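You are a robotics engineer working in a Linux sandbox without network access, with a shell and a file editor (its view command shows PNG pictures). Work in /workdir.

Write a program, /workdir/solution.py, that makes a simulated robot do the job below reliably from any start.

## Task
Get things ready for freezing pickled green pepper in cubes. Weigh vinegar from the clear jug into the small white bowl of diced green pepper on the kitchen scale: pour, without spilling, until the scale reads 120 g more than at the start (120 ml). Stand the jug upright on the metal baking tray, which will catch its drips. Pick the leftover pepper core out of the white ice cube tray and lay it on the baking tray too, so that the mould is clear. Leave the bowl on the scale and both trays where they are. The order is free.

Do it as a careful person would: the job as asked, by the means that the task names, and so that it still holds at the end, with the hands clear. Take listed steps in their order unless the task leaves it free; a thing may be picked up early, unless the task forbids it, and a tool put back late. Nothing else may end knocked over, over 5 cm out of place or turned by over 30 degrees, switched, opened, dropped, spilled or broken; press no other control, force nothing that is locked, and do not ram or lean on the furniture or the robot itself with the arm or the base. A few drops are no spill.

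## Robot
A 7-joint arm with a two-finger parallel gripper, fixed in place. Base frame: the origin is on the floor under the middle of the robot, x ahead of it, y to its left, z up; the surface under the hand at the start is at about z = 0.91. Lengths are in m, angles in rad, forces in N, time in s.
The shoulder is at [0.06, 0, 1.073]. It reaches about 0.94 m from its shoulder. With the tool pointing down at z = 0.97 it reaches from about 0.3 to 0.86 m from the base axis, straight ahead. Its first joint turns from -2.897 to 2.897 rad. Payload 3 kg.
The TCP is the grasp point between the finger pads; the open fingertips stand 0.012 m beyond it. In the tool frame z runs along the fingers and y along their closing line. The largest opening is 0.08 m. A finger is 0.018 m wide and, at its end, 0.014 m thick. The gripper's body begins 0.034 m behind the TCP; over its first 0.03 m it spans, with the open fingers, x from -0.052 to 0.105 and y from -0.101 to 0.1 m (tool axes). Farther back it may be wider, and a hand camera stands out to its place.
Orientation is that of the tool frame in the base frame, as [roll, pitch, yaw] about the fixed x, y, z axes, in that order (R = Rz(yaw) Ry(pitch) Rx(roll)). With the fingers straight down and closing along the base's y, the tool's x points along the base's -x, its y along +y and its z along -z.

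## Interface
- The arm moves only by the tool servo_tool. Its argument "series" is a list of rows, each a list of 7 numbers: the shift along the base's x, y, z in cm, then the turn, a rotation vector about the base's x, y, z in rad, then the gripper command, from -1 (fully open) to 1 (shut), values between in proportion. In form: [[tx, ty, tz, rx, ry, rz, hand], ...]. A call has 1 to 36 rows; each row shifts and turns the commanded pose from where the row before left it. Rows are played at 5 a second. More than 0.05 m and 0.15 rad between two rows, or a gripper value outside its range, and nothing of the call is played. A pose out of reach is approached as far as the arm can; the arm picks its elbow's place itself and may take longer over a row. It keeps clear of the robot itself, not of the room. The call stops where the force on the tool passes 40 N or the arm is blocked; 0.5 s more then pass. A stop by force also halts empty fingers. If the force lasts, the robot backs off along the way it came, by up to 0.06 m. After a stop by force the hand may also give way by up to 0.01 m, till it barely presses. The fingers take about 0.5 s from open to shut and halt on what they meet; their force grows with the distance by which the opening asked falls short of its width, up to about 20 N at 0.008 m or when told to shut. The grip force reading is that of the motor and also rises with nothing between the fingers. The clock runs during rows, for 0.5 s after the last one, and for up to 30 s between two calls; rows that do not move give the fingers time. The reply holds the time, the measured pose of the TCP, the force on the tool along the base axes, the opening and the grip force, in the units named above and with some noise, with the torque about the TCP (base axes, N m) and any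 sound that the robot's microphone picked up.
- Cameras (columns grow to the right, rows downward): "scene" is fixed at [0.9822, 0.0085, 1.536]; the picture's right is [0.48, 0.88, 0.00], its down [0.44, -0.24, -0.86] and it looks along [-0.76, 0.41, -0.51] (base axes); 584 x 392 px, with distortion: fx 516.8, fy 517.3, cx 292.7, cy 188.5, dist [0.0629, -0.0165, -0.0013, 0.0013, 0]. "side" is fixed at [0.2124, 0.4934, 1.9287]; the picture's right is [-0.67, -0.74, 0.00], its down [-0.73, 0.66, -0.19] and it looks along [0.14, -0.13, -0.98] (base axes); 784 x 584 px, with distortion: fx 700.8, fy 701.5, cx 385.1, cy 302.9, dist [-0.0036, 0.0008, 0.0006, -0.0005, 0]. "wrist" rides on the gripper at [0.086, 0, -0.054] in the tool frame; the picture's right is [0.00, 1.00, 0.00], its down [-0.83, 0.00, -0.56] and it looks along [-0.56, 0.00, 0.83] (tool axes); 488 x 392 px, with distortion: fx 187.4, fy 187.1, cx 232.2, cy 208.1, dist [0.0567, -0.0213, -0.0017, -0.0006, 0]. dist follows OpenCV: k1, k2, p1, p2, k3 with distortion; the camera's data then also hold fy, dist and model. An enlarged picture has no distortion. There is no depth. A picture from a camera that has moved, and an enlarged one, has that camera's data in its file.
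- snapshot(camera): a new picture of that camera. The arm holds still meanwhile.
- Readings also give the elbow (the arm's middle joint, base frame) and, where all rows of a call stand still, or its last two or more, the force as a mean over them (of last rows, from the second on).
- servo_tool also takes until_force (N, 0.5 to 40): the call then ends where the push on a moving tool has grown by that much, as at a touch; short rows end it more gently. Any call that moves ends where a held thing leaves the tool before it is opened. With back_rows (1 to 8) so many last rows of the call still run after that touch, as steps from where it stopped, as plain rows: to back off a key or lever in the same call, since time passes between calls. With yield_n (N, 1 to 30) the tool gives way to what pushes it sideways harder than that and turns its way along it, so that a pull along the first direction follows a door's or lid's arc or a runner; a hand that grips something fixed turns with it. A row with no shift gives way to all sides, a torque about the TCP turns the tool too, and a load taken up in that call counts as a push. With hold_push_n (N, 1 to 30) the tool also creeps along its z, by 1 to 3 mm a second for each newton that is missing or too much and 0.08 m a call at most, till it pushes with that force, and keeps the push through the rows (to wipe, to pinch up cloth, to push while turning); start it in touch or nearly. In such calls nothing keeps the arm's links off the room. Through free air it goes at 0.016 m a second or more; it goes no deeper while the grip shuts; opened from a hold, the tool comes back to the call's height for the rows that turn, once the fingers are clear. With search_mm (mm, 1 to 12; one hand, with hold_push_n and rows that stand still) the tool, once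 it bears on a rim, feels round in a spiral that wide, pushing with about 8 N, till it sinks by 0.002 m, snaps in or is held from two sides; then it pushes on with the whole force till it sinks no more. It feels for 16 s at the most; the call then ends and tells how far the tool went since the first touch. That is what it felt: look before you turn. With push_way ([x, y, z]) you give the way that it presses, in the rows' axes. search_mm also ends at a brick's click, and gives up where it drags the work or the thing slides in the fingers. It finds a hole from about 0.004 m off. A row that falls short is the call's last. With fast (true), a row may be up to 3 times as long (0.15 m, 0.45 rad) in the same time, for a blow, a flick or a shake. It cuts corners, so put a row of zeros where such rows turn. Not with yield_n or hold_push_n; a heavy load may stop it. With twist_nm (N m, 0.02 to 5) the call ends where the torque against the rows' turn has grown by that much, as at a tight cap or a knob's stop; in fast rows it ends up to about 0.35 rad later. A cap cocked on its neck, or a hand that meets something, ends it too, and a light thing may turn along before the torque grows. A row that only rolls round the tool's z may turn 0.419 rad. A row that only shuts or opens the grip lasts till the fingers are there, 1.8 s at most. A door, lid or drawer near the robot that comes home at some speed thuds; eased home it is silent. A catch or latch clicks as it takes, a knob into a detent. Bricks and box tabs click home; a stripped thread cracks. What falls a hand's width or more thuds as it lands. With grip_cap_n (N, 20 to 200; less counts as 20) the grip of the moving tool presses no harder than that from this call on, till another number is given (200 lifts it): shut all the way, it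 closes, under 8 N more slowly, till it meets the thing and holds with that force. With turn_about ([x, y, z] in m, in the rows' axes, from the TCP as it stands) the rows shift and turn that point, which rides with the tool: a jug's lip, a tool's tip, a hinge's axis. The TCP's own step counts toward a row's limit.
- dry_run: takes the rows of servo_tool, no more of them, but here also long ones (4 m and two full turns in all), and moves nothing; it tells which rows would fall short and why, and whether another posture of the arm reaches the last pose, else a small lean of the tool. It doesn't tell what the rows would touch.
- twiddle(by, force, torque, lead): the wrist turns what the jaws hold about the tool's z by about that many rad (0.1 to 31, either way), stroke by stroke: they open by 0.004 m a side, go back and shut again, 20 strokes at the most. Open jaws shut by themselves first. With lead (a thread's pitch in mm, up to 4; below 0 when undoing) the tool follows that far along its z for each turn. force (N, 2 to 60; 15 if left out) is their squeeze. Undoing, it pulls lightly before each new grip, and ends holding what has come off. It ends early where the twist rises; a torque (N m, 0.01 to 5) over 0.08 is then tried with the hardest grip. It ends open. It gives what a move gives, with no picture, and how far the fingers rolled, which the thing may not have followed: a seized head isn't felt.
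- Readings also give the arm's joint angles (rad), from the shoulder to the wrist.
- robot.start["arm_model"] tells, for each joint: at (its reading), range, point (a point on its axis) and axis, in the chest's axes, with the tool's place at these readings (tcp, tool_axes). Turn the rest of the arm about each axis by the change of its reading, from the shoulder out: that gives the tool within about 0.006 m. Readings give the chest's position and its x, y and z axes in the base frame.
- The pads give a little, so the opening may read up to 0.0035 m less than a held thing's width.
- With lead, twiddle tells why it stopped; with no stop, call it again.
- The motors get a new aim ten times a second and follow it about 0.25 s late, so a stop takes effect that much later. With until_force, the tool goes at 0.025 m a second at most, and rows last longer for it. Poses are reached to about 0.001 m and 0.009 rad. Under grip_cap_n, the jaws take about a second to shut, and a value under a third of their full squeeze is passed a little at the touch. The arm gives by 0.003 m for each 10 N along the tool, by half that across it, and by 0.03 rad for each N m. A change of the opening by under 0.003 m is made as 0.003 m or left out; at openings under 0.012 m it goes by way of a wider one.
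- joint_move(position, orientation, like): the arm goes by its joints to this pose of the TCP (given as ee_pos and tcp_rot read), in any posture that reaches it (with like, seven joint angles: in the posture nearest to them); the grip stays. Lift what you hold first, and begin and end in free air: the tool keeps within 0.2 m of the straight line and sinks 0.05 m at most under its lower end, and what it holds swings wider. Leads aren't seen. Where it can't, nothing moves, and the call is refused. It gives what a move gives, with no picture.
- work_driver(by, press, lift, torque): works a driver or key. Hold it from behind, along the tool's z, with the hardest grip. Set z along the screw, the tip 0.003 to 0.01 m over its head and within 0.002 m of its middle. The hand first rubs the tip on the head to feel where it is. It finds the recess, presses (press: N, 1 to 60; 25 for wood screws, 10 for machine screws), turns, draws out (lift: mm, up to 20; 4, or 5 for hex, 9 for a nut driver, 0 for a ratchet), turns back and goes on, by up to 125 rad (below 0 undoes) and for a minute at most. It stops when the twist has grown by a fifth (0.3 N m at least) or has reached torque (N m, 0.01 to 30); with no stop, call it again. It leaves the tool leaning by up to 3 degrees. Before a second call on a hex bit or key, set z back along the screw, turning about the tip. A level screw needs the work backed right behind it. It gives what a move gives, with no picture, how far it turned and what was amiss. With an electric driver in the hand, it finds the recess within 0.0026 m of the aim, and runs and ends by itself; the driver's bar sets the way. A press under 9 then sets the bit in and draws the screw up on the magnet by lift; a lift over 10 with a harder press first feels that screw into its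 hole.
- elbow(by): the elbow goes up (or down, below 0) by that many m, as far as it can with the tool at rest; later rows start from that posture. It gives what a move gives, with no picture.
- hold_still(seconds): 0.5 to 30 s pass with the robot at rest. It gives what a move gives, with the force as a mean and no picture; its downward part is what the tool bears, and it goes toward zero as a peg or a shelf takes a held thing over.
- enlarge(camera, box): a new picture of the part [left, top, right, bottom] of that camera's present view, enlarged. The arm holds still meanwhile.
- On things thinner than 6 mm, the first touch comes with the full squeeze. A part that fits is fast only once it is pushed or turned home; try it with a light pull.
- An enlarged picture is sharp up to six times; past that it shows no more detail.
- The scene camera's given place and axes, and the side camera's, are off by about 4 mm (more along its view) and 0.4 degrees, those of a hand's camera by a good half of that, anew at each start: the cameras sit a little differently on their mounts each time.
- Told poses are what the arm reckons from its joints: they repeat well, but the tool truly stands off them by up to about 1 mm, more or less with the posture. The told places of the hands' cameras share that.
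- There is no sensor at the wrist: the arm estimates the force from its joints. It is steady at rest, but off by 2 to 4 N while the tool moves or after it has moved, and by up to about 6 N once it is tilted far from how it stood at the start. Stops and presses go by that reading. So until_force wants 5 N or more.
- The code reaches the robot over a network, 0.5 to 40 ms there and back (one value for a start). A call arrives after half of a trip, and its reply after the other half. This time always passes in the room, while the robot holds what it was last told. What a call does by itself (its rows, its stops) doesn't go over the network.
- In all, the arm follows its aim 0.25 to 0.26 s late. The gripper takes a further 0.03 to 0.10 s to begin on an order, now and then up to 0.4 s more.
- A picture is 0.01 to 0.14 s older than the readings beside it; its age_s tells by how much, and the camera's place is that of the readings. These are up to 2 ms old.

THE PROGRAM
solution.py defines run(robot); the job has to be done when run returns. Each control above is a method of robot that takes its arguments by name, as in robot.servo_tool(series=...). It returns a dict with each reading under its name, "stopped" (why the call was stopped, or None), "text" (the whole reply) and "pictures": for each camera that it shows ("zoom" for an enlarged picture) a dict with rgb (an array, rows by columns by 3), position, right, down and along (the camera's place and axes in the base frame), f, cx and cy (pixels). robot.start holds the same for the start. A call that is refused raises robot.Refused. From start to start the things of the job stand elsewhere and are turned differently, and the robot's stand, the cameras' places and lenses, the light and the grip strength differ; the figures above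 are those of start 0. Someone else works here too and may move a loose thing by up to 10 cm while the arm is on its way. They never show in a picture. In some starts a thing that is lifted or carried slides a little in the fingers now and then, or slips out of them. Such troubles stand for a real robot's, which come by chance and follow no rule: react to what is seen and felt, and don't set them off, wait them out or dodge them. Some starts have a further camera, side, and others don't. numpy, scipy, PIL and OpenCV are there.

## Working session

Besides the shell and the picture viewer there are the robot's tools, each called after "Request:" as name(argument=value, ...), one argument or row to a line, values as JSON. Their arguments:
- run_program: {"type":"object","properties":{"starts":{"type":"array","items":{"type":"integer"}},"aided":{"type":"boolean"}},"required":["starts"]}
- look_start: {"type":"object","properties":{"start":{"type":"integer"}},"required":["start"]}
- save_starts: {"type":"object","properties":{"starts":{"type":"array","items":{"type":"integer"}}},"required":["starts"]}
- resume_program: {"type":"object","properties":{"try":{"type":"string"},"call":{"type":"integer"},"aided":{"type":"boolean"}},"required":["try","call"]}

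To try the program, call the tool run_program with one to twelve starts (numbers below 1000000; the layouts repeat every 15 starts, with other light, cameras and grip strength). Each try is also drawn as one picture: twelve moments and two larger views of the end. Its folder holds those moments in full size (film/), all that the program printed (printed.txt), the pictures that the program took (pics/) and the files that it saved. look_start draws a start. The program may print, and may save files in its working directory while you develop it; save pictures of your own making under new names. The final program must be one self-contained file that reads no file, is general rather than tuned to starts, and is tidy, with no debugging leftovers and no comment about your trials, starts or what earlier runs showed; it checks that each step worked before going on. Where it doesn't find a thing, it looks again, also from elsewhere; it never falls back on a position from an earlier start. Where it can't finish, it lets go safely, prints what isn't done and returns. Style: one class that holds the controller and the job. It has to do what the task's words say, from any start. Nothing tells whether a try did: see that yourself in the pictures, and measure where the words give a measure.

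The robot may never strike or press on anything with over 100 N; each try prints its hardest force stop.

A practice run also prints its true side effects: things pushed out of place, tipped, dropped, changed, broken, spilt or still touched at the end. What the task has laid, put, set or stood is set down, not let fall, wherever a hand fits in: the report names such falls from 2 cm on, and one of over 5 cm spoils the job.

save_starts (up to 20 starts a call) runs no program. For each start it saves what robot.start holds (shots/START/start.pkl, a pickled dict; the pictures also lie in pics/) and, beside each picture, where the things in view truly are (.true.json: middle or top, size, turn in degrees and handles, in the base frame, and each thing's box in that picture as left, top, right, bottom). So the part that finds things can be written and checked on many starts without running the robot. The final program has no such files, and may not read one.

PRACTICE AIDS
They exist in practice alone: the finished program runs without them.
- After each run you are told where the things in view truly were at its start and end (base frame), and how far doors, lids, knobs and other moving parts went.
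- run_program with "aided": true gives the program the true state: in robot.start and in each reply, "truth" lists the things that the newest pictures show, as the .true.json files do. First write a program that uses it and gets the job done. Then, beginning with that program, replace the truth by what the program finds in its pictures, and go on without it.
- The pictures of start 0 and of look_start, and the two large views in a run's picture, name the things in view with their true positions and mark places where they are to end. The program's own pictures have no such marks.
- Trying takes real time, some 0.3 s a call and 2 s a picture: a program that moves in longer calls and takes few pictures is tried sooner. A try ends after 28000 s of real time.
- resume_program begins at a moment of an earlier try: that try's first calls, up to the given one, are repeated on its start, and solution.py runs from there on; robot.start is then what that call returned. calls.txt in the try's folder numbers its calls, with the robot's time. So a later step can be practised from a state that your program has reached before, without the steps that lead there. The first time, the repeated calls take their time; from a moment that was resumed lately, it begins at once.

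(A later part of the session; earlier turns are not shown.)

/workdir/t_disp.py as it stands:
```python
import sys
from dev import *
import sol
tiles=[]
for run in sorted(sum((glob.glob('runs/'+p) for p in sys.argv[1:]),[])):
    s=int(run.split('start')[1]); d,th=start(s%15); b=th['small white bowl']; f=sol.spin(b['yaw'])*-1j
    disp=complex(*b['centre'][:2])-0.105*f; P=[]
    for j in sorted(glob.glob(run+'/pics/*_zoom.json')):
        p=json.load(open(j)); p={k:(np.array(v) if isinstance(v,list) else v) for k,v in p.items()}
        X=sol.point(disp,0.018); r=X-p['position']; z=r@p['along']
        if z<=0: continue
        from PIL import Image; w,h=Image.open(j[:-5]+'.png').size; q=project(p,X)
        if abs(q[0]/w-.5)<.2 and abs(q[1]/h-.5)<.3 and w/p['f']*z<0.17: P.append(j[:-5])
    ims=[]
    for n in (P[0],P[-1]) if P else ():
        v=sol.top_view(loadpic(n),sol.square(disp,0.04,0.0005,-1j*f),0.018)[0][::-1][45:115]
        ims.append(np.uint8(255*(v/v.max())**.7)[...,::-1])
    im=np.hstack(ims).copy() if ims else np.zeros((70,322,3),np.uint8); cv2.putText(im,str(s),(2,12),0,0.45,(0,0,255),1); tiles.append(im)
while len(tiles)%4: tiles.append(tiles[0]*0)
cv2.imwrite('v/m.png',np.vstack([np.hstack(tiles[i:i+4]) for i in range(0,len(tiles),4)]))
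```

```bash
cd /workdir
cat exp_slip.py; for r in 027_start18 028_start18 029_start18 030_start18 032_start18 033_start18 038_start18 039_start18 040_start18 051_start108 052_start108; do echo "== $r: $(grep -c . runs/$r/calls.txt) calls; cap lines: $(grep -n 'grip_cap_n' runs/$r/solution.py | sed 's/  */ /g' | cut -c1-60 | tr '\n' '|')"; grep -h "left the tool" runs/$r/out.txt | head -2 | cut -c1-220; done; echo; grep -l "left the tool" runs/*/out.txt | tr '\n' ' '
```

```text
WATCH=False
def exp_run(s):
    r=s.robot; r.touched.add('measuring jug')
    s.survey(); s.locate('jug'); s.find_bottle()
    def look():
        r.enlarge(camera='wrist',box=[60,20,430,370]); return r.T['measuring jug']
    def rel():
        j=look(); p,G=s.pose(); return f"c {np.round(1000*(G.T@(j['centre']-p)),1).tolist()} tilt {j['tilt']} cz {j['centre'][2]} w {s.state['width']} g {s.state['gripper_force']} t {s.state['clock']}"
    for trial in range(8):
        look(); s.places['jug'],s.headings['jug']=s.true('jug')
        if r.T['measuring jug']['tilt']>3: print('tilted'); break
        best=min((abs(s.rim_pose(b,1j*sd)[0]-s.shoulder),b,sd) for b in np.r_[-130:-49:20,50:131:20] for sd in (-1,1) if s.has_room(*s.rim_pose(b,1j*sd)))
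        place,heading=s.rim_pose(best[1],1j*best[2]); s.opening=0.036
        if trial==0: s.travel(place,heading,OVER_JUG)
        s.move(point(place,0.17),frame(heading)); s.move(point(place,0.119),speed=0.05)
        s.set_opening(0,grip_cap_n=200 if trial%2 else 20)
        print('trial',trial,rel())
        try:
            for z in (0.02,0.04,0.06,0.08,0.1):
                s.move(point(place,0.119+z),speed=0.03); print('  ',z,rel())
            s.move(point(place,0.119),speed=0.03,until_force=8); print('   down',rel())
        except RuntimeError as e: print('  LOST',e,rel())
        s.set_opening(0.036); s.move(point(place,0.17))
Watched.run=exp_run
== 027_start18: 118 calls; cap lines: 713: self.set_opening(0, grip_cap_n=200)|734: self.set_opening(0, grip_cap_n=20)|739: self.set_opening(0, grip_cap_n=20)|808: self.set_opening(0, grip_cap_n=200)|892: self.set_opening(0, grip_cap_n=20)|
== 028_start18: 160 calls; cap lines: 713: self.set_opening(0, grip_cap_n=200)|734: self.set_opening(0, grip_cap_n=20)|739: self.set_opening(0, grip_cap_n=20)|808: self.set_opening(0, grip_cap_n=200)|892: self.set_opening(0, grip_cap_n=20)|
== 029_start18: 132 calls; cap lines: 713: self.set_opening(0, grip_cap_n=200)|734: self.set_opening(0, grip_cap_n=20)|739: self.set_opening(0, grip_cap_n=20)|808: self.set_opening(0, grip_cap_n=200)|892: self.set_opening(0, grip_cap_n=20)|
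== 030_start18: 205 calls; cap lines: 713: self.set_opening(0, grip_cap_n=200)|734: self.set_opening(0, grip_cap_n=20)|739: self.set_opening(0, grip_cap_n=20)|808: self.set_opening(0, grip_cap_n=200)|892: self.set_opening(0, grip_cap_n=20)|
== 032_start18: 22 calls; cap lines: 716: self.set_opening(0, grip_cap_n=200)|737: self.set_opening(0, grip_cap_n=20)|742: self.set_opening(0, grip_cap_n=20)|811: self.set_opening(0, grip_cap_n=200)|895: self.set_opening(0, grip_cap_n=20)|1101: s.set_opening(0,grip_cap_n=200 if trial%2 else 20)|
== 033_start18: 170 calls; cap lines: 716: self.set_opening(0, grip_cap_n=200)|737: self.set_opening(0, grip_cap_n=20)|742: self.set_opening(0, grip_cap_n=20)|811: self.set_opening(0, grip_cap_n=200)|895: self.set_opening(0, grip_cap_n=20)|1101: s.set_opening(0,grip_cap_n=200 if trial%2 else 20)|
  !! 167 158.1 stopped in row 4: the held thing left the tool; the commanded pose is now the me [] [0.4914, 0.3726, 1.1291] [-2.6, -1.2, -1.8] [0.642, 0.03, 0.072, 1.881, -0.003, 1.227, 1.726]
  LOST stopped in row 4: the held thing left the tool; the commanded pose is now the measured one c [-44.7, 11.2, -148.1] tilt 82 cz 0.981 w 0.0 g 22.4 t 158.1
== 038_start18: 173 calls; cap lines: 720: self.set_opening(0, grip_cap_n=200)|753: self.set_opening(0, grip_cap_n=20)|758: self.set_opening(0, grip_cap_n=20)|827: self.set_opening(0, grip_cap_n=200)|911: self.set_opening(0, grip_cap_n=20)|
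== 039_start18: 193 calls; cap lines: 721: self.set_opening(0, grip_cap_n=200)|754: self.set_opening(0, grip_cap_n=20)|759: self.set_opening(0, grip_cap_n=20)|828: self.set_opening(0, grip_cap_n=200)|912: self.set_opening(0, grip_cap_n=20)|
== 040_start18: 276 calls; cap lines: 719: self.set_opening(0, grip_cap_n=200)|755: self.set_opening(0, grip_cap_n=20)|760: self.set_opening(0, grip_cap_n=20)|829: self.set_opening(0, grip_cap_n=200)|913: self.set_opening(0, grip_cap_n=20)|
== 051_start108: 179 calls; cap lines: 664: self.set_opening(self.opening - 0.0032, grip_cap_n=20)|752: self.set_opening(0, grip_cap_n=200)|788: self.set_opening(0, grip_cap_n=20)|793: self.set_opening(0, grip_cap_n=20)|862: self.set_opening(0, grip_cap_n=200)|949: self.set_opening(0, grip_cap_n=20)|
  !! 20 23.5 stopped in row 2: the held thing left the tool; the commanded pose is now the me [] [0.1455, 0.4877, 0.9599] [-0.5, -0.1, 2.3] [1.162, 0.003, 0.234, 2.377, 0.01, 0.764, 0.794]
== 052_start108: 94 calls; cap lines: 664: self.set_opening(self.opening - 0.0032, grip_cap_n=20)|752: self.set_opening(0, grip_cap_n=200)|788: self.set_opening(0, grip_cap_n=20)|793: self.set_opening(0, grip_cap_n=20)|862: self.set_opening(0, grip_cap_n=200)|949: self.set_opening(0, grip_cap_n=20)|

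runs/021_start10/out.txt runs/022_start18/out.txt runs/026_start18/out.txt runs/031_start18/out.txt runs/033_start18/out.txt runs/034_start27/out.txt runs/041_start29/out.txt runs/046_start29/out.txt runs/046_start31/out.txt runs/046_start32/out.txt runs/046_start34/out.txt runs/046_start35/out.txt runs/047_start29/out.txt runs/047_start31/out.txt runs/047_start35/out.txt runs/047_start36/out.txt runs/048_start31/out.txt runs/048_start38/out.txt runs/048_start40/out.txt runs/048_start41/out.txt runs/049_start46/out.txt runs/051_start108/out.txt runs/055_start31/out.txt runs/055_start38/out.txt runs/055_start52/out.txt runs/066_start132/out.txt grep: runs/027_start18/out.txt: No such file or directory
grep: runs/052_start108/out.txt: No such file or directory
```

```bash
cd /workdir; grep -E "^trial|LOST" runs/033_start18/out.txt | cut -c1-170; grep -B7 LOST runs/033_start18/out.txt | cut -c1-150; for f in $(grep -l "left the tool" runs/*/out.txt); do awk -v f=$f '/^\[[0-9]+ [0-9]+s\] [a-z_]+ p /{ph=$3} /!!.*left the tool/{print f, ph, $2, $3}' $f; done | tr '\n' ';' | sed 's#runs/##g; s#/out.txt##g'
```

```text
trial 0 c [15.1, -54.2, -47.3] tilt 1 cz 0.983 w 0.0053 g 16.2 t 30.9
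trial 1 c [14.7, -54.1, -48.7] tilt 1 cz 0.983 w 0.0053 g 28.2 t 48.3
trial 2 c [13.1, -50.5, -46.1] tilt 0 cz 0.983 w 0.0053 g 18.9 t 65.8
trial 3 c [12.9, -50.0, -47.3] tilt 0 cz 0.983 w 0.0053 g 27.7 t 82.8
trial 4 c [13.9, -50.7, -47.1] tilt 0 cz 0.983 w 0.0056 g 19.0 t 100.3
trial 5 c [13.4, -50.2, -46.6] tilt 0 cz 0.983 w 0.0053 g 28.3 t 117.1
trial 6 c [13.8, -50.3, -48.0] tilt 0 cz 0.982 w 0.0056 g 19.0 t 134.7
trial 7 c [12.7, -50.1, -47.9] tilt 0 cz 0.983 w 0.0053 g 27.8 t 151.7
  LOST stopped in row 4: the held thing left the tool; the commanded pose is now the measured one c [-44.7, 11.2, -148.1] tilt 82 cz 0.981 w 0.0 g 22.4 t 158.1
   0.02 c [13.6, -47.8, -50.3] tilt 4 cz 0.998 w 0.0045 g 27.5 t 153.0
   0.04 c [12.9, -47.7, -52.4] tilt 4 cz 1.016 w 0.0045 g 27.8 t 154.3
   0.06 c [13.1, -48.5, -52.4] tilt 4 cz 1.036 w 0.0045 g 27.6 t 155.6
   0.08 c [12.9, -48.0, -52.1] tilt 4 cz 1.057 w 0.0045 g 27.9 t 156.9
  MOVED tray 167 [0.315, 0.318, 0.914] [0.308, 0.322, 0.914]
  MOVED baking tray 167 [0.315, 0.318, 0.919] [0.308, 0.322, 0.919]
  !! 167 158.1 stopped in row 4: the held thing left the tool; the commanded pose is now the me [] [0.4914, 0.3726, 1.1291] [-2.6, -1.2, -1.8] [0.642,
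  LOST stopped in row 4: the held thing left the tool; the commanded pose is now the measured one c [-44.7, 11.2, -148.1] tilt 82 cz 0.981 w 0.0 g 22.
021_start10 lift_jug 72 88.5;022_start18 stand_jug 166 128.6;026_start18 lift_jug 121 128.2;031_start18 lift_jug 78 86.6;031_start18 lift_jug 103 114.9;033_start18 survey 167 158.1;034_start27 lift_jug 52 66.3;041_start29 pick_core 35 40.6;041_start29 pick_core 52 56.9;046_start29 pick_core 131 140.4;046_start31 pick_core 23 28.6;046_start31 pick_core 91 95.5;046_start31 pick_core 115 121.5;046_start31 pick_core 139 147.9;046_start31 lay_core 166 177.3;046_start32 pick_core 44 49.7;046_start34 pick_core 25 30.7;046_start35 pick_core 77 84.8;047_start29 pick_core 23 26.9;047_start29 pick_core 49 53.2;047_start31 pick_core 23 26.2;047_start35 pick_core 77 82.1;047_start36 pick_core 72 72.1;048_start31 pick_core 75 77.0;048_start38 pick_core 20 24.8;048_start38 pick_core 75 80.9;048_start40 pick_core 48 50.2;048_start40 pick_core 51 53.1;048_start40 pick_core 77 77.9;048_start41 lay_core 75 79.7;049_start46 pick_core 22 26.3;051_start108 pick_core 20 23.5;055_start31 lift_jug 60 66.6;055_start38 pick_core 26 38.4;055_start52 pick_core 48 130.6;
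```

```bash
cd /workdir; cp sol.py solution.py; cmp solution.py old/sol_v2.py && echo same
```

```text
same
```

Request:
run_program(
  starts=[135,136,137,138,139,140,141,142,143,144],
)

```text
start 135: the program ran to its end; ended at 142 s after 151 calls; force stops 0; side effects: none; picture: runs/071_start135/film.png
truly, at the start (base frame, m): measuring jug middle [0.576, 0.4, 0.982], turned -140.0 degrees; small white bowl middle [0.422, 0.653, 0.961], turned 135.0 degrees; tray top [0.315, 0.27, 0.914], turned 39.0 degrees; red pepper core middle [0.148, 0.489, 0.958], turned -140.0 degrees; baking tray middle [0.315, 0.27, 0.919], turned 39.0 degrees; dish soap flip lid middle [0.733, 0.454, 1.129], turned to -0.0 degrees (shut 0.0, open 150.0)
truly, at the end (base frame, m): measuring jug middle [0.276, 0.224, 0.986], turned -47.0 degrees; small white bowl middle [0.422, 0.653, 0.961], turned 135.0 degrees; tray top [0.315, 0.27, 0.914], turned 39.0 degrees; red pepper core middle [0.381, 0.321, 0.931], turned -136.0 degrees; baking tray middle [0.315, 0.27, 0.919], turned 39.0 degrees; kitchen scale tare button middle [0.386, 0.539, 0.929], slid to -0.0 (shut 0.0, open 0.002); ice cube tray middle [0.168, 0.483, 0.926], turned -135.0 degrees; green pepper chunk middle [0.417, 0.622, 0.935], turned -96.0 degrees; green pepper chunk middle [0.394, 0.64, 0.935], turned -148.0 degrees; dish soap flip lid middle [0.733, 0.454, 1.129], turned to -0.0 degrees (shut 0.0, open 150.0); green pepper chunk middle [0.428, 0.637, 0.935], turned -35.0 degrees; kitchen scale middle [0.408, 0.639, 0.919], turned -45.0 degrees
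truly, parts that move: dish soap flip lid turns from 0 (shut) to 150 (open) degrees: -0 at the start, -0 to -0 on the way, -0 at the end; kitchen scale tare button slides from 0 (shut) to 2 (open) mm: -0 at the start, -0 to -0 on the way, -0 at the end; freezer door turns from 0 (shut) to 112 (open) degrees: 0 at the start, 0 to 0 on the way, 0 at the end
The scale reads 119 g more than at the start.

start 136: the program ran to its end; ended at 135 s after 167 calls; force stops 0; side effects: none; picture: runs/071_start136/film.png
truly, at the start (base frame, m): measuring jug middle [0.552, 0.332, 0.982], turned -43.0 degrees; small white bowl middle [0.421, 0.577, 0.961], turned 135.0 degrees; tray top [0.356, 0.222, 0.914], turned -32.0 degrees; red pepper core middle [0.147, 0.414, 0.958], turned -140.0 degrees; ice cube tray middle [0.167, 0.407, 0.926], turned -135.0 degrees; baking tray middle [0.356, 0.222, 0.919], turned -32.0 degrees; kitchen scale tare button middle [0.385, 0.463, 0.929], slid to -0.0 (shut 0.0, open 0.002); green pepper chunk middle [0.393, 0.564, 0.935], turned -149.0 degrees; green pepper chunk middle [0.42, 0.546, 0.935], turned -94.0 degrees; kitchen scale middle [0.407, 0.563, 0.919], turned -45.0 degrees; green pepper chunk middle [0.396, 0.593, 0.935], turned 152.0 degrees
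truly, at the end (base frame, m): measuring jug middle [0.417, 0.18, 0.986], turned -52.0 degrees; small white bowl middle [0.421, 0.577, 0.961], turned 135.0 degrees; tray top [0.356, 0.222, 0.914], turned -32.0 degrees; red pepper core middle [0.283, 0.267, 0.931], turned -141.0 degrees; baking tray middle [0.356, 0.222, 0.919], turned -32.0 degrees; kitchen scale tare button middle [0.385, 0.463, 0.929], slid to -0.0 (shut 0.0, open 0.002); dish soap flip lid middle [0.732, 0.379, 1.129], turned to -0.0 degrees (shut 0.0, open 150.0); dish soap middle [0.733, 0.379, 1.016], turned -45.0 degrees; ice cube tray middle [0.167, 0.407, 0.926], turned -135.0 degrees; green pepper chunk middle [0.441, 0.553, 0.935], turned -38.0 degrees; green pepper chunk middle [0.419, 0.556, 0.935], turned -99.0 degrees
truly, parts that move: kitchen scale tare button slides from 0 (shut) to 2 (open) mm: -0 at the start, -0 to -0 on the way, -0 at the end; dish soap flip lid turns from 0 (shut) to 150 (open) degrees: -0 at the start, -0 to -0 on the way, -0 at the end; tap spout turns from 0 (shut) to 60 (open) degrees: 0 at the start, 0 to 0 on the way, 0 at the end
The scale reads 119 g more than at the start.

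start 137: the program ran to its end; ended at 141 s after 173 calls; force stops 0; side effects: none; picture: runs/071_start137/film.png
truly, at the start (base frame, m): measuring jug middle [0.57, 0.424, 0.982], turned -5.0 degrees; small white bowl middle [0.45, 0.676, 0.961], turned 135.0 degrees; tray top [0.414, 0.218, 0.916], turned -59.0 degrees; red pepper core middle [0.176, 0.513, 0.958], turned -140.0 degrees; tap spout middle [0.905, 0.156, 1.182], turned to 0.0 degrees (shut 0.0, open 60.0); baking tray middle [0.414, 0.218, 0.921], turned -59.0 degrees
truly, at the end (base frame, m): measuring jug middle [0.452, 0.162, 0.989], turned -48.0 degrees; small white bowl middle [0.45, 0.676, 0.961], turned 135.0 degrees; tray top [0.414, 0.218, 0.916], turned -59.0 degrees; red pepper core middle [0.368, 0.288, 0.932], turned -140.0 degrees; baking tray middle [0.414, 0.218, 0.921], turned -59.0 degrees; dish soap flip lid middle [0.76, 0.477, 1.129], turned to -0.0 degrees (shut 0.0, open 150.0)
truly, parts that move: tap spout turns from 0 (shut) to 60 (open) degrees: 0 at the start, 0 to 0 on the way, 0 at the end; dish soap flip lid turns from 0 (shut) to 150 (open) degrees: -0 at the start, -0 to -0 on the way, -0 at the end; kitchen scale tare button slides from 0 (shut) to 2 (open) mm: -0 at the start, -0 to -0 on the way, -0 at the end; top sink unit drawer slides from 0 (shut) to 475 (open) mm: 0 at the start, 0 to 0 on the way, 0 at the end; second sink unit drawer slides from 0 (shut) to 475 (open) mm: 0 at the start, 0 to 0 on the way, 0 at the end
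The scale reads 121 g more than at the start.

start 138: the program ran to its end; ended at 222 s after 217 calls; force stops 0; side effects: none; picture: runs/071_start138/film.png
truly, at the start (base frame, m): measuring jug middle [0.575, 0.439, 0.982], turned 137.0 degrees; small white bowl middle [0.421, 0.654, 0.961], turned 135.0 degrees; tray top [0.315, 0.318, 0.914], turned 53.0 degrees; red pepper core middle [0.147, 0.491, 0.958], turned -140.0 degrees; ice cube tray middle [0.166, 0.484, 0.926], turned -135.0 degrees; freezer door middle [-0.233, 0.655, 1.265], turned to 0.0 degrees (shut 0.0, open 112.0); baking tray middle [0.315, 0.318, 0.919], turned 53.0 degrees
truly, at the end (base frame, m): measuring jug middle [0.287, 0.264, 0.986], turned -47.0 degrees; small white bowl middle [0.421, 0.654, 0.961], turned 135.0 degrees; tray top [0.315, 0.318, 0.914], turned 53.0 degrees; red pepper core middle [0.363, 0.384, 0.931], turned -141.0 degrees; baking tray middle [0.315, 0.318, 0.919], turned 53.0 degrees; ice cube tray middle [0.166, 0.484, 0.926], turned -135.0 degrees; kitchen scale tare button middle [0.385, 0.54, 0.929], slid to -0.0 (shut 0.0, open 0.002); green pepper chunk middle [0.393, 0.637, 0.935], turned -79.0 degrees; green pepper chunk middle [0.418, 0.637, 0.935], turned 9.0 degrees; kitchen scale middle [0.407, 0.64, 0.919], turned -45.0 degrees; green pepper chunk middle [0.386, 0.658, 0.935], turned 133.0 degrees; dish soap flip lid middle [0.732, 0.456, 1.129], turned to -0.0 degrees (shut 0.0, open 150.0); green pepper chunk middle [0.407, 0.666, 0.935], turned 126.0 degrees
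truly, parts that move: freezer door turns from 0 (shut) to 112 (open) degrees: 0 at the start, 0 to 0 on the way, 0 at the end; kitchen scale tare button slides from 0 (shut) to 2 (open) mm: -0 at the start, -0 to -0 on the way, -0 at the end; top sink unit drawer slides from 0 (shut) to 475 (open) mm: 0 at the start, 0 to 0 on the way, 0 at the end; dish soap flip lid turns from 0 (shut) to 150 (open) degrees: -0 at the start, -0 to -0 on the way, -0 at the end
The scale reads 123 g more than at the start.

start 139: the program ran to its end; ended at 172 s after 188 calls; force stops 0; side effects: none; picture: runs/071_start139/film.png
truly, at the start (base frame, m): measuring jug middle [0.606, 0.324, 0.982], turned -81.0 degrees; small white bowl middle [0.429, 0.584, 0.961], turned 135.0 degrees; tray top [0.363, 0.153, 0.914], turned -44.0 degrees; red pepper core middle [0.154, 0.421, 0.958], turned -140.0 degrees; baking tray middle [0.363, 0.153, 0.919], turned -44.0 degrees
truly, at the end (base frame, m): measuring jug middle [0.331, 0.185, 0.986], turned -51.0 degrees; small white bowl middle [0.429, 0.584, 0.961], turned 135.0 degrees; tray top [0.363, 0.153, 0.914], turned -44.0 degrees; red pepper core middle [0.426, 0.095, 0.931], turned -132.0 degrees; baking tray middle [0.363, 0.153, 0.919], turned -44.0 degrees; kitchen scale tare button middle [0.392, 0.47, 0.929], slid to -0.0 (shut 0.0, open 0.002); ice cube tray middle [0.174, 0.414, 0.926], turned -135.0 degrees; dish soap flip lid middle [0.739, 0.386, 1.129], turned to -0.0 degrees (shut 0.0, open 150.0); green pepper chunk middle [0.422, 0.556, 0.935], turned -98.0 degrees; green pepper chunk middle [0.401, 0.568, 0.935], turned -150.0 degrees; green pepper chunk middle [0.43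, 0.577, 0.935], turned -31.0 degrees; kitchen scale middle [0.414, 0.57, 0.919], turned -45.0 degrees; top sink unit drawer middle [0.351, 0.393, 0.788], slid to 0.0 (shut 0.0, open 0.475); green pepper chunk middle [0.411, 0.599, 0.935], turned 153.0 degrees; dish soap middle [0.74, 0.386, 1.016], turned -45.0 degrees; green pepper chunk middle [0.439, 0.603, 0.935], turned 4.0 degrees
truly, parts that move: dish soap flip lid turns from 0 (shut) to 150 (open) degrees: -0 at the start, -0 to -0 on the way, -0 at the end; kitchen scale tare button slides from 0 (shut) to 2 (open) mm: -0 at the start, -0 to -0 on the way, -0 at the end; top sink unit drawer slides from 0 (shut) to 475 (open) mm: 0 at the start, 0 to 0 on the way, 0 at the end; second sink unit drawer slides from 0 (shut) to 475 (open) mm: 0 at the start, 0 to 0 on the way, 0 at the end; tap spout turns from 0 (shut) to 60 (open) degrees: 0 at the start, 0 to 0 on the way, 0 at the end
The scale reads 119 g more than at the start.

start 140: the program ran to its end; ended at 130 s after 153 calls; force stops 0; side effects: none; picture: runs/071_start140/film.png
truly, at the start (base frame, m): measuring jug middle [0.51, 0.377, 0.982], turned -70.0 degrees; small white bowl middle [0.436, 0.591, 0.961], turned 135.0 degrees; tray top [0.348, 0.206, 0.914], turned 144.0 degrees; red pepper core middle [0.162, 0.428, 0.958], turned -140.0 degrees; baking tray middle [0.348, 0.206, 0.919], turned 144.0 degrees
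truly, at the end (base frame, m): measuring jug middle [0.404, 0.164, 0.986], turned -52.0 degrees; small white bowl middle [0.436, 0.591, 0.961], turned 135.0 degrees; tray top [0.348, 0.206, 0.914], turned 144.0 degrees; red pepper core middle [0.277, 0.258, 0.931], turned -142.0 degrees; baking tray middle [0.348, 0.206, 0.919], turned 144.0 degrees; kitchen scale tare button middle [0.4, 0.477, 0.929], slid to -0.0 (shut 0.0, open 0.002); dish soap flip lid middle [0.746, 0.393, 1.129], turned to -0.0 degrees (shut 0.0, open 150.0); ice cube tray middle [0.181, 0.422, 0.926], turned -135.0 degrees; dish soap middle [0.747, 0.393, 1.016], turned -45.0 degrees
truly, parts that move: kitchen scale tare button slides from 0 (shut) to 2 (open) mm: -0 at the start, -0 to -0 on the way, -0 at the end; dish soap flip lid turns from 0 (shut) to 150 (open) degrees: -0 at the start, -0 to -0 on the way, -0 at the end
The scale reads 119 g more than at the start.

start 141: the program ran to its end; ended at 142 s after 162 calls; force stops 0; side effects: none; picture: runs/071_start141/film.png
truly, at the start (base frame, m): measuring jug middle [0.556, 0.308, 0.982], turned 138.0 degrees; small white bowl middle [0.374, 0.6, 0.961], turned 135.0 degrees; tray top [0.328, 0.195, 0.914], turned 133.0 degrees; red pepper core middle [0.1, 0.437, 0.958], turned -140.0 degrees; baking tray middle [0.328, 0.195, 0.919], turned 133.0 degrees; kitchen scale tare button middle [0.338, 0.486, 0.929], slid to -0.0 (shut 0.0, open 0.002); ice cube tray middle [0.12, 0.43, 0.926], turned -135.0 degrees; green pepper chunk middle [0.372, 0.569, 0.935], turned -94.0 degrees; green pepper chunk middle [0.345, 0.587, 0.935], turned -149.0 degrees; green pepper chunk middle [0.399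, 0.583, 0.935], turned -37.0 degrees; dish soap flip lid middle [0.685, 0.402, 1.129], turned to -0.0 degrees (shut 0.0, open 150.0); kitchen scale middle [0.36, 0.586, 0.919], turned -45.0 degrees; green pepper chunk middle [0.349, 0.617, 0.935], turned 152.0 degrees; green pepper chunk middle [0.401, 0.615, 0.935], turned 23.0 degrees
truly, at the end (base frame, m): measuring jug middle [0.378, 0.144, 0.986], turned -47.0 degrees; small white bowl middle [0.374, 0.6, 0.961], turned 135.0 degrees; tray top [0.328, 0.195, 0.914], turned 133.0 degrees; red pepper core middle [0.276, 0.263, 0.931], turned -138.0 degrees; baking tray middle [0.328, 0.195, 0.919], turned 133.0 degrees; dish soap flip lid middle [0.685, 0.402, 1.129], turned to -0.0 degrees (shut 0.0, open 150.0); dish soap middle [0.685, 0.402, 1.016], turned -45.0 degrees; kitchen scale tare button middle [0.338, 0.486, 0.929], slid to -0.0 (shut 0.0, open 0.002)
truly, parts that move: kitchen scale tare button slides from 0 (shut) to 2 (open) mm: -0 at the start, -0 to -0 on the way, -0 at the end; dish soap flip lid turns from 0 (shut) to 150 (open) degrees: -0 at the start, -0 to -0 on the way, -0 at the end; top sink unit drawer slides from 0 (shut) to 475 (open) mm: 0 at the start, 0 to 0 on the way, 0 at the end; second sink unit drawer slides from 0 (shut) to 475 (open) mm: 0 at the start, 0 to 0 on the way, 0 at the end; tap spout turns from 0 (shut) to 60 (open) degrees: 0 at the start, 0 to 0 on the way, 0 at the end
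The scale reads 121 g more than at the start.

start 142: the program ran to its end; ended at 129 s after 149 calls; force stops 0; side effects: none; picture: runs/071_start142/film.png
truly, at the start (base frame, m): measuring jug middle [0.547, 0.401, 0.982], turned 87.0 degrees; small white bowl middle [0.429, 0.646, 0.961], turned 135.0 degrees; tray top [0.351, 0.272, 0.914], turned 135.0 degrees; red pepper core middle [0.155, 0.483, 0.958], turned -140.0 degrees; baking tray middle [0.351, 0.272, 0.919], turned 135.0 degrees; dish soap flip lid middle [0.739, 0.448, 1.129], turned to -0.0 degrees (shut 0.0, open 150.0)
truly, at the end (base frame, m): measuring jug middle [0.404, 0.222, 0.986], turned -49.0 degrees; small white bowl middle [0.429, 0.646, 0.961], turned 135.0 degrees; tray top [0.351, 0.272, 0.914], turned 135.0 degrees; red pepper core middle [0.289, 0.33, 0.931], turned -142.0 degrees; baking tray middle [0.351, 0.272, 0.919], turned 135.0 degrees; kitchen scale tare button middle [0.392, 0.532, 0.929], slid to -0.0 (shut 0.0, open 0.002); dish soap flip lid middle [0.739, 0.448, 1.129], turned to -0.0 degrees (shut 0.0, open 150.0); ice cube tray middle [0.174, 0.477, 0.926], turned -135.0 degrees
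truly, parts that move: dish soap flip lid turns from 0 (shut) to 150 (open) degrees: -0 at the start, -0 to -0 on the way, -0 at the end; kitchen scale tare button slides from 0 (shut) to 2 (open) mm: -0 at the start, -0 to -0 on the way, -0 at the end; freezer door turns from 0 (shut) to 112 (open) degrees: 0 at the start, 0 to 0 on the way, 0 at the end
The scale reads 119 g more than at the start.

start 143: the program ran to its end; ended at 227 s after 264 calls; force stops 0; side effects: none; picture: runs/071_start143/film.png
truly, at the start (base frame, m): measuring jug middle [0.553, 0.351, 0.982], turned 148.0 degrees; small white bowl middle [0.477, 0.562, 0.961], turned 135.0 degrees; tray top [0.4, 0.187, 0.914], turned 135.0 degrees; red pepper core middle [0.203, 0.399, 0.958], turned -140.0 degrees; dish soap flip lid middle [0.788, 0.364, 1.129], turned to -0.0 degrees (shut 0.0, open 150.0); kitchen scale tare button middle [0.441, 0.448, 0.929], slid to -0.0 (shut 0.0, open 0.002); baking tray middle [0.4, 0.187, 0.919], turned 135.0 degrees; green pepper chunk middle [0.475, 0.531, 0.935], turned -94.0 degrees; green pepper chunk middle [0.502, 0.545, 0.935], turned -37.0 degrees; green pepper chunk middle [0.449, 0.549, 0.935], turned -149.0 degrees; dish soap middle [0.788, 0.364, 1.016], turned -45.0 degrees; kitchen scale middle [0.463, 0.548, 0.919], turned -45.0 degrees
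truly, at the end (base frame, m): measuring jug middle [0.449, 0.135, 0.986], turned -55.0 degrees; small white bowl middle [0.472, 0.568, 0.961], turned 131.0 degrees; tray top [0.4, 0.187, 0.914], turned 135.0 degrees; red pepper core middle [0.336, 0.239, 0.931], turned -140.0 degrees; baking tray middle [0.4, 0.187, 0.919], turned 135.0 degrees; kitchen scale tare button middle [0.441, 0.448, 0.929], slid to -0.0 (shut 0.0, open 0.002); dish soap flip lid middle [0.788, 0.364, 1.129], turned to -0.0 degrees (shut 0.0, open 150.0); ice cube tray middle [0.223, 0.392, 0.926], turned -135.0 degrees
truly, parts that move: dish soap flip lid turns from 0 (shut) to 150 (open) degrees: -0 at the start, -0 to -0 on the way, -0 at the end; kitchen scale tare button slides from 0 (shut) to 2 (open) mm: -0 at the start, -0 to -0 on the way, -0 at the end; top sink unit drawer slides from 0 (shut) to 475 (open) mm: 0 at the start, 0 to 0 on the way, 0 at the end; second sink unit drawer slides from 0 (shut) to 475 (open) mm: 0 at the start, 0 to 0 on the way, 0 at the end
The scale reads 119 g more than at the start.

start 144: the program ran to its end; ended at 141 s after 149 calls; force stops 0; side effects: none; picture: runs/071_start144/film.png
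truly, at the start (base frame, m): measuring jug middle [0.318, -0.564, 0.982], turned 47.0 degrees; small white bowl middle [0.601, -0.403, 0.961], turned 45.0 degrees; tray top [0.164, -0.301, 0.914], turned 60.0 degrees; red pepper core middle [0.438, -0.129, 0.958], turned 130.0 degrees; freezer door middle [0.62, 0.269, 1.265], turned to 0.0 degrees (shut 0.0, open 112.0); ice cube tray middle [0.431, -0.148, 0.926], turned 135.0 degrees
truly, at the end (base frame, m): measuring jug middle [0.186, -0.26, 0.986], turned -146.0 degrees; small white bowl middle [0.601, -0.403, 0.961], turned 45.0 degrees; tray top [0.164, -0.301, 0.914], turned 60.0 degrees; red pepper core middle [0.124, -0.372, 0.931], turned 129.0 degrees; baking tray middle [0.164, -0.301, 0.919], turned 60.0 degrees; kitchen scale tare button middle [0.487, -0.367, 0.929], slid to -0.0 (shut 0.0, open 0.002); ice cube tray middle [0.431, -0.148, 0.926], turned 135.0 degrees; dish soap flip lid middle [0.403, -0.714, 1.129], turned to -0.0 degrees (shut 0.0, open 150.0); green pepper chunk middle [0.595, -0.366, 0.935], turned 118.0 degrees; kitchen scale middle [0.587, -0.389, 0.919], turned -135.0 degrees; green pepper chunk middle [0.619, -0.387, 0.935], turned 68.0 degrees; green pepper chunk middle [0.615, -0.419, 0.935], turned -80.0 degrees; dish soap middle [0.403, -0.714, 1.016], turned -135.0 degrees
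truly, parts that move: freezer door turns from 0 (shut) to 112 (open) degrees: 0 at the start, 0 to 0 on the way, 0 at the end; kitchen scale tare button slides from 0 (shut) to 2 (open) mm: -0 at the start, -0 to -0 on the way, -0 at the end; top sink unit drawer slides from 0 (shut) to 475 (open) mm: 0 at the start, 0 to 0 on the way, 0 at the end; dish soap flip lid turns from 0 (shut) to 150 (open) degrees: -0 at the start, -0 to -0 on the way, -0 at the end; tap spout turns from 0 (shut) to 60 (open) degrees: 0 at the start, 0 to 0 on the way, 0 at the end
The scale reads 119 g more than at the start.
```

```bash
cd /workdir && cmp solution.py old/sol_v2.py && echo same && wc -l solution.py && ls runs | tail -15 && python3 t_disp.py '063_*' '071_*'; for s in 138 143; do echo == $s; cat runs/071_start$s/printed.txt; done
```

```text
same
1062 solution.py
066_start132
067_start46
068_start42
069_start43
070_start46
071_start135
071_start136
071_start137
071_start138
071_start139
071_start140
071_start141
071_start142
071_start143
071_start144
== 138
The scale reads 123 g more than at the start.
== 143
The scale reads 119 g more than at the start.
```

View /workdir/runs/071_start138/film.png

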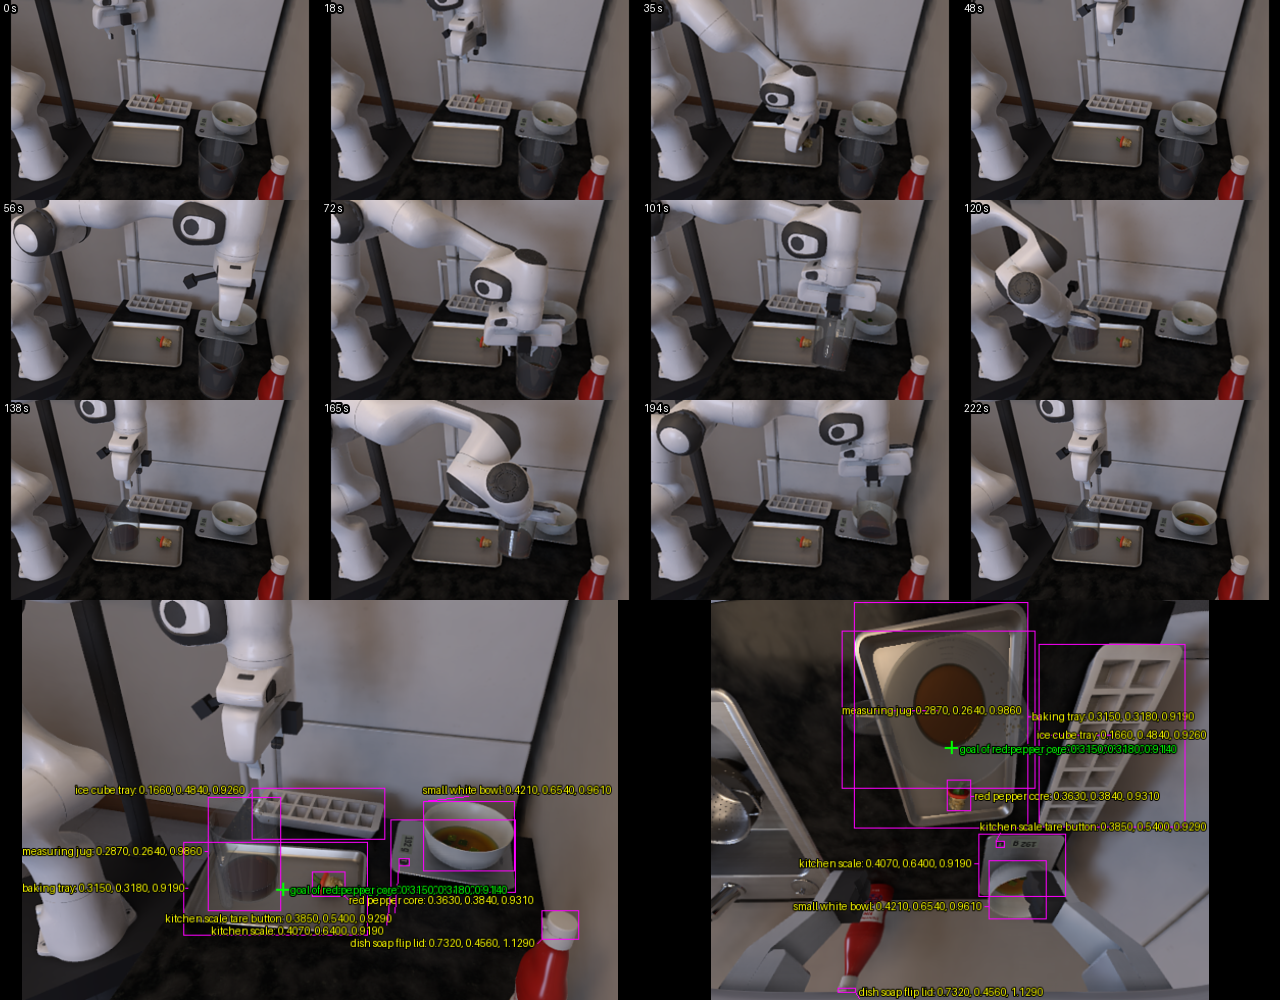

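View /workdir/runs/071_start143/film.png

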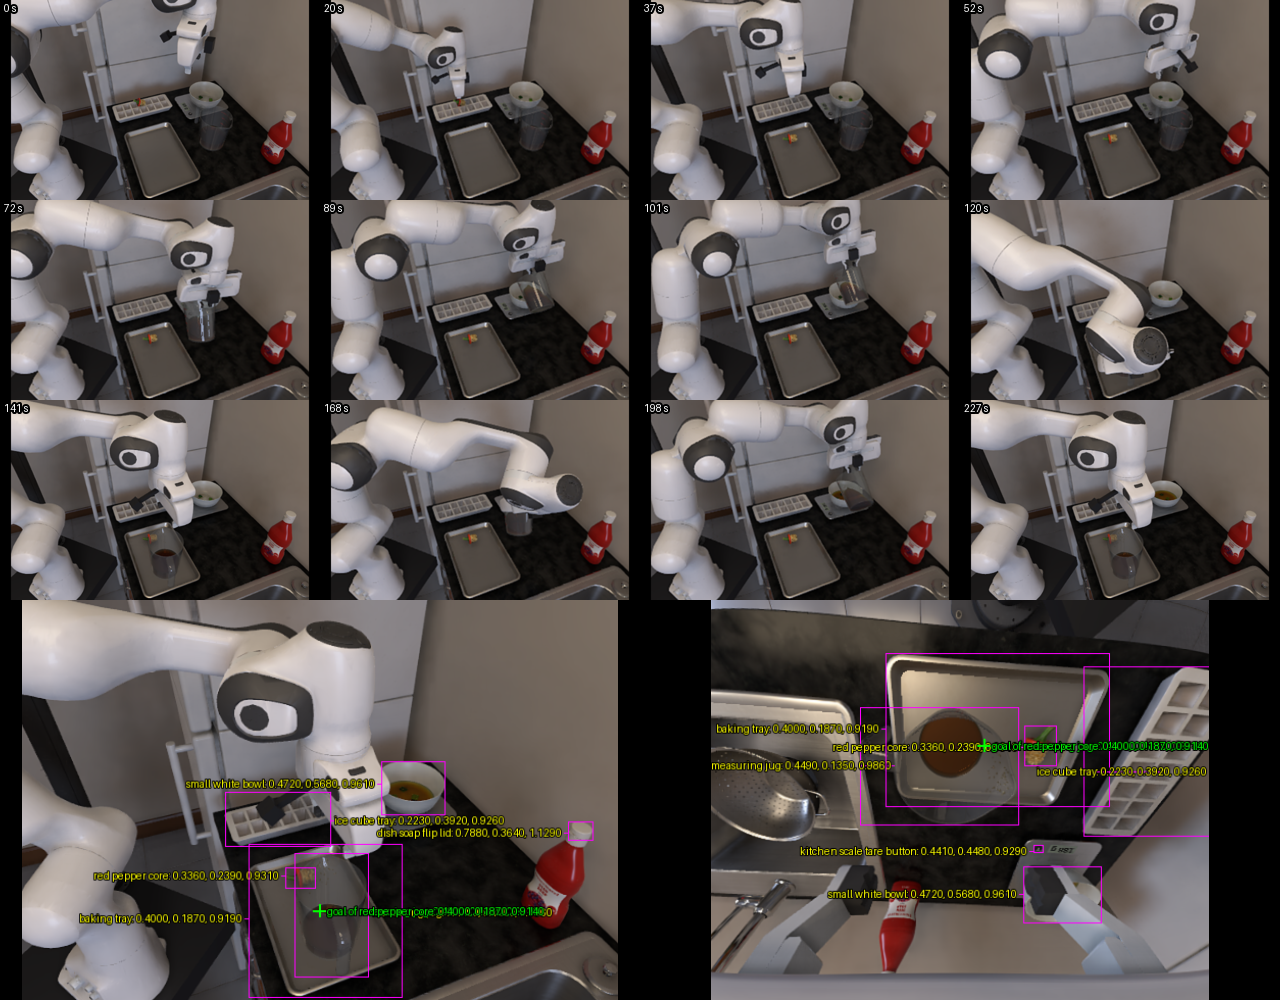

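View /workdir/v/m.png

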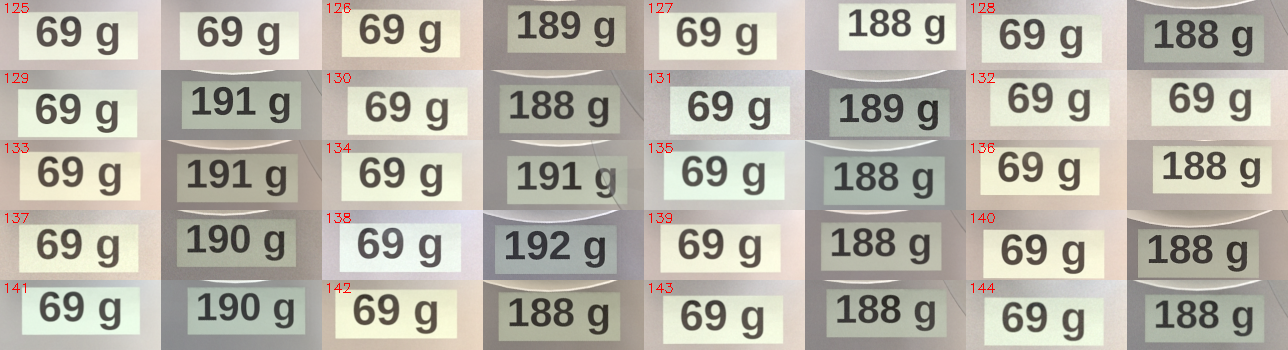

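```bash
cd /workdir && ls runs/071_start143 runs/071_start143/pics | head -150; sed -n 60,190p runs/071_start143/calls.txt | cut -c1-170
```

```text
runs/071_start143:
calls.txt
film
film.png
pics
printed.txt
solution.py

runs/071_start143/pics:
000_scene.json
000_scene.png
000_side.json
000_side.png
000_wrist.json
000_wrist.png
001_wrist.json
001_wrist.png
007_wrist.json
007_wrist.png
008_zoom.json
008_zoom.png
009_zoom.json
009_zoom.png
010_zoom.json
010_zoom.png
011_scene.json
011_scene.png
012_wrist.json
012_wrist.png
013_zoom.json
013_zoom.png
015_zoom.json
015_zoom.png
016_zoom.json
016_zoom.png
020_zoom.json
020_zoom.png
038_zoom.json
038_zoom.png
039_zoom.json
039_zoom.png
041_wrist.json
041_wrist.png
042_zoom.json
042_zoom.png
045_zoom.json
045_zoom.png
047_zoom.json
047_zoom.png
049_zoom.json
049_zoom.png
050_scene.json
050_scene.png
051_wrist.json
051_wrist.png
052_side.json
052_side.png
057_zoom.json
057_zoom.png
060_wrist.json
060_wrist.png
072_zoom.json
072_zoom.png
075_zoom.json
075_zoom.png
076_zoom.json
076_zoom.png
078_zoom.json
078_zoom.png
082_zoom.json
082_zoom.png
083_zoom.json
083_zoom.png
086_zoom.json
086_zoom.png
088_zoom.json
088_zoom.png
090_zoom.json
090_zoom.png
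092_zoom.json
092_zoom.png
094_zoom.json
094_zoom.png
097_zoom.json
097_zoom.png
099_zoom.json
099_zoom.png
101_zoom.json
101_zoom.png
102_zoom.json
102_zoom.png
104_zoom.json
104_zoom.png
106_zoom.json
106_zoom.png
108_zoom.json
108_zoom.png
110_zoom.json
110_zoom.png
113_zoom.json
113_zoom.png
115_zoom.json
115_zoom.png
117_zoom.json
117_zoom.png
119_zoom.json
119_zoom.png
120_zoom.json
120_zoom.png
122_zoom.json
122_zoom.png
124_zoom.json
124_zoom.png
126_zoom.json
126_zoom.png
127_zoom.json
127_zoom.png
128_zoom.json
128_zoom.png
132_zoom.json
132_zoom.png
133_zoom.json
133_zoom.png
134_zoom.json
134_zoom.png
136_zoom.json
136_zoom.png
137_zoom.json
137_zoom.png
138_zoom.json
138_zoom.png
139_zoom.json
139_zoom.png
140_zoom.json
140_zoom.png
141_zoom.json
141_zoom.png
146_zoom.json
146_zoom.png
147_zoom.json
147_zoom.png
151_zoom.json
151_zoom.png
161_zoom.json
161_zoom.png
164_wrist.json
164_wrist.png
165_zoom.json
165_zoom.png
167_zoom.json
60 71.5 s servo_tool
61 76.0 s servo_tool
62 76.1 s enlarge
63 77.4 s servo_tool
64 77.4 s enlarge
65 77.5 s enlarge
66 79.1 s servo_tool
67 79.2 s enlarge
68 81.0 s servo_tool
69 83.5 s servo_tool
70 83.5 s enlarge
71 83.7 s enlarge
72 84.7 s servo_tool
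73 85.4 s servo_tool
74 85.4 s enlarge
75 86.1 s servo_tool
76 86.2 s enlarge
77 86.9 s servo_tool
78 86.9 s enlarge
79 87.7 s servo_tool
80 87.7 s enlarge
81 88.4 s servo_tool
82 88.4 s enlarge
83 89.2 s servo_tool
84 89.2 s enlarge
85 89.9 s servo_tool
86 90.0 s enlarge
87 90.7 s servo_tool
88 90.7 s enlarge
89 90.8 s enlarge
90 91.6 s servo_tool
91 91.6 s enlarge
92 92.3 s servo_tool
93 92.4 s enlarge
94 93.1 s servo_tool
95 93.1 s enlarge
96 93.9 s servo_tool
97 93.9 s enlarge
98 94.7 s servo_tool
99 94.7 s enlarge
100 95.4 s servo_tool
101 95.4 s enlarge
102 96.2 s servo_tool
103 96.2 s enlarge
104 96.9 s servo_tool
105 96.9 s enlarge
106 97.0 s enlarge
107 97.8 s servo_tool
108 97.8 s enlarge
109 98.5 s servo_tool
110 98.6 s enlarge
111 99.5 s servo_tool
112 99.5 s enlarge
113 99.5 s enlarge
114 99.5 s enlarge
115 100.7 s servo_tool
116 101.7 s hold_still
117 101.7 s enlarge
118 101.7 s enlarge
119 101.8 s enlarge
120 102.8 s hold_still
121 102.8 s enlarge
122 102.9 s enlarge
123 102.9 s enlarge
124 103.0 s enlarge
125 103.5 s enlarge
126 103.9 s enlarge
127 106.3 s servo_tool
128 109.0 s servo_tool
129 110.3 s servo_tool
130 110.3 s enlarge
131 110.8 s enlarge
132 113.4 s servo_tool
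133 114.3 s servo_tool
134 114.3 s enlarge
135 116.3 s servo_tool
136 120.5 s servo_tool
137 122.8 s servo_tool
138 124.4 s servo_tool
139 125.9 s servo_tool
140 126.8 s servo_tool
141 129.9 s servo_tool
142 129.9 s enlarge
143 133.3 s servo_tool
144 134.0 s servo_tool
145 134.0 s snapshot
146 134.3 s enlarge
147 135.8 s hold_still
148 135.8 s enlarge
149 136.8 s hold_still
150 136.9 s enlarge
151 139.2 s servo_tool
152 140.7 s servo_tool
153 140.7 s enlarge
154 141.0 s snapshot
155 141.1 s snapshot
156 141.1 s snapshot
157 142.8 s dry_run
158 145.9 s servo_tool
159 146.6 s servo_tool
160 146.6 s enlarge
161 147.8 s servo_tool
162 148.5 s servo_tool
163 148.5 s snapshot
164 150.7 s servo_tool
165 152.8 s servo_tool
166 155.9 s servo_tool
167 158.7 s servo_tool
168 159.8 s servo_tool
169 162.7 s servo_tool
170 163.4 s servo_tool
171 168.1 s servo_tool
172 168.1 s enlarge
173 169.5 s servo_tool
174 169.5 s enlarge
175 169.6 s enlarge
176 171.4 s servo_tool
177 171.5 s enlarge
178 173.1 s servo_tool
179 175.6 s servo_tool
180 175.7 s enlarge
181 175.8 s enlarge
182 177.8 s servo_tool
183 178.5 s servo_tool
184 178.5 s enlarge
185 179.3 s servo_tool
186 179.3 s enlarge
187 180.1 s servo_tool
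188 180.2 s enlarge
189 180.9 s servo_tool
190 180.9 s enlarge
```

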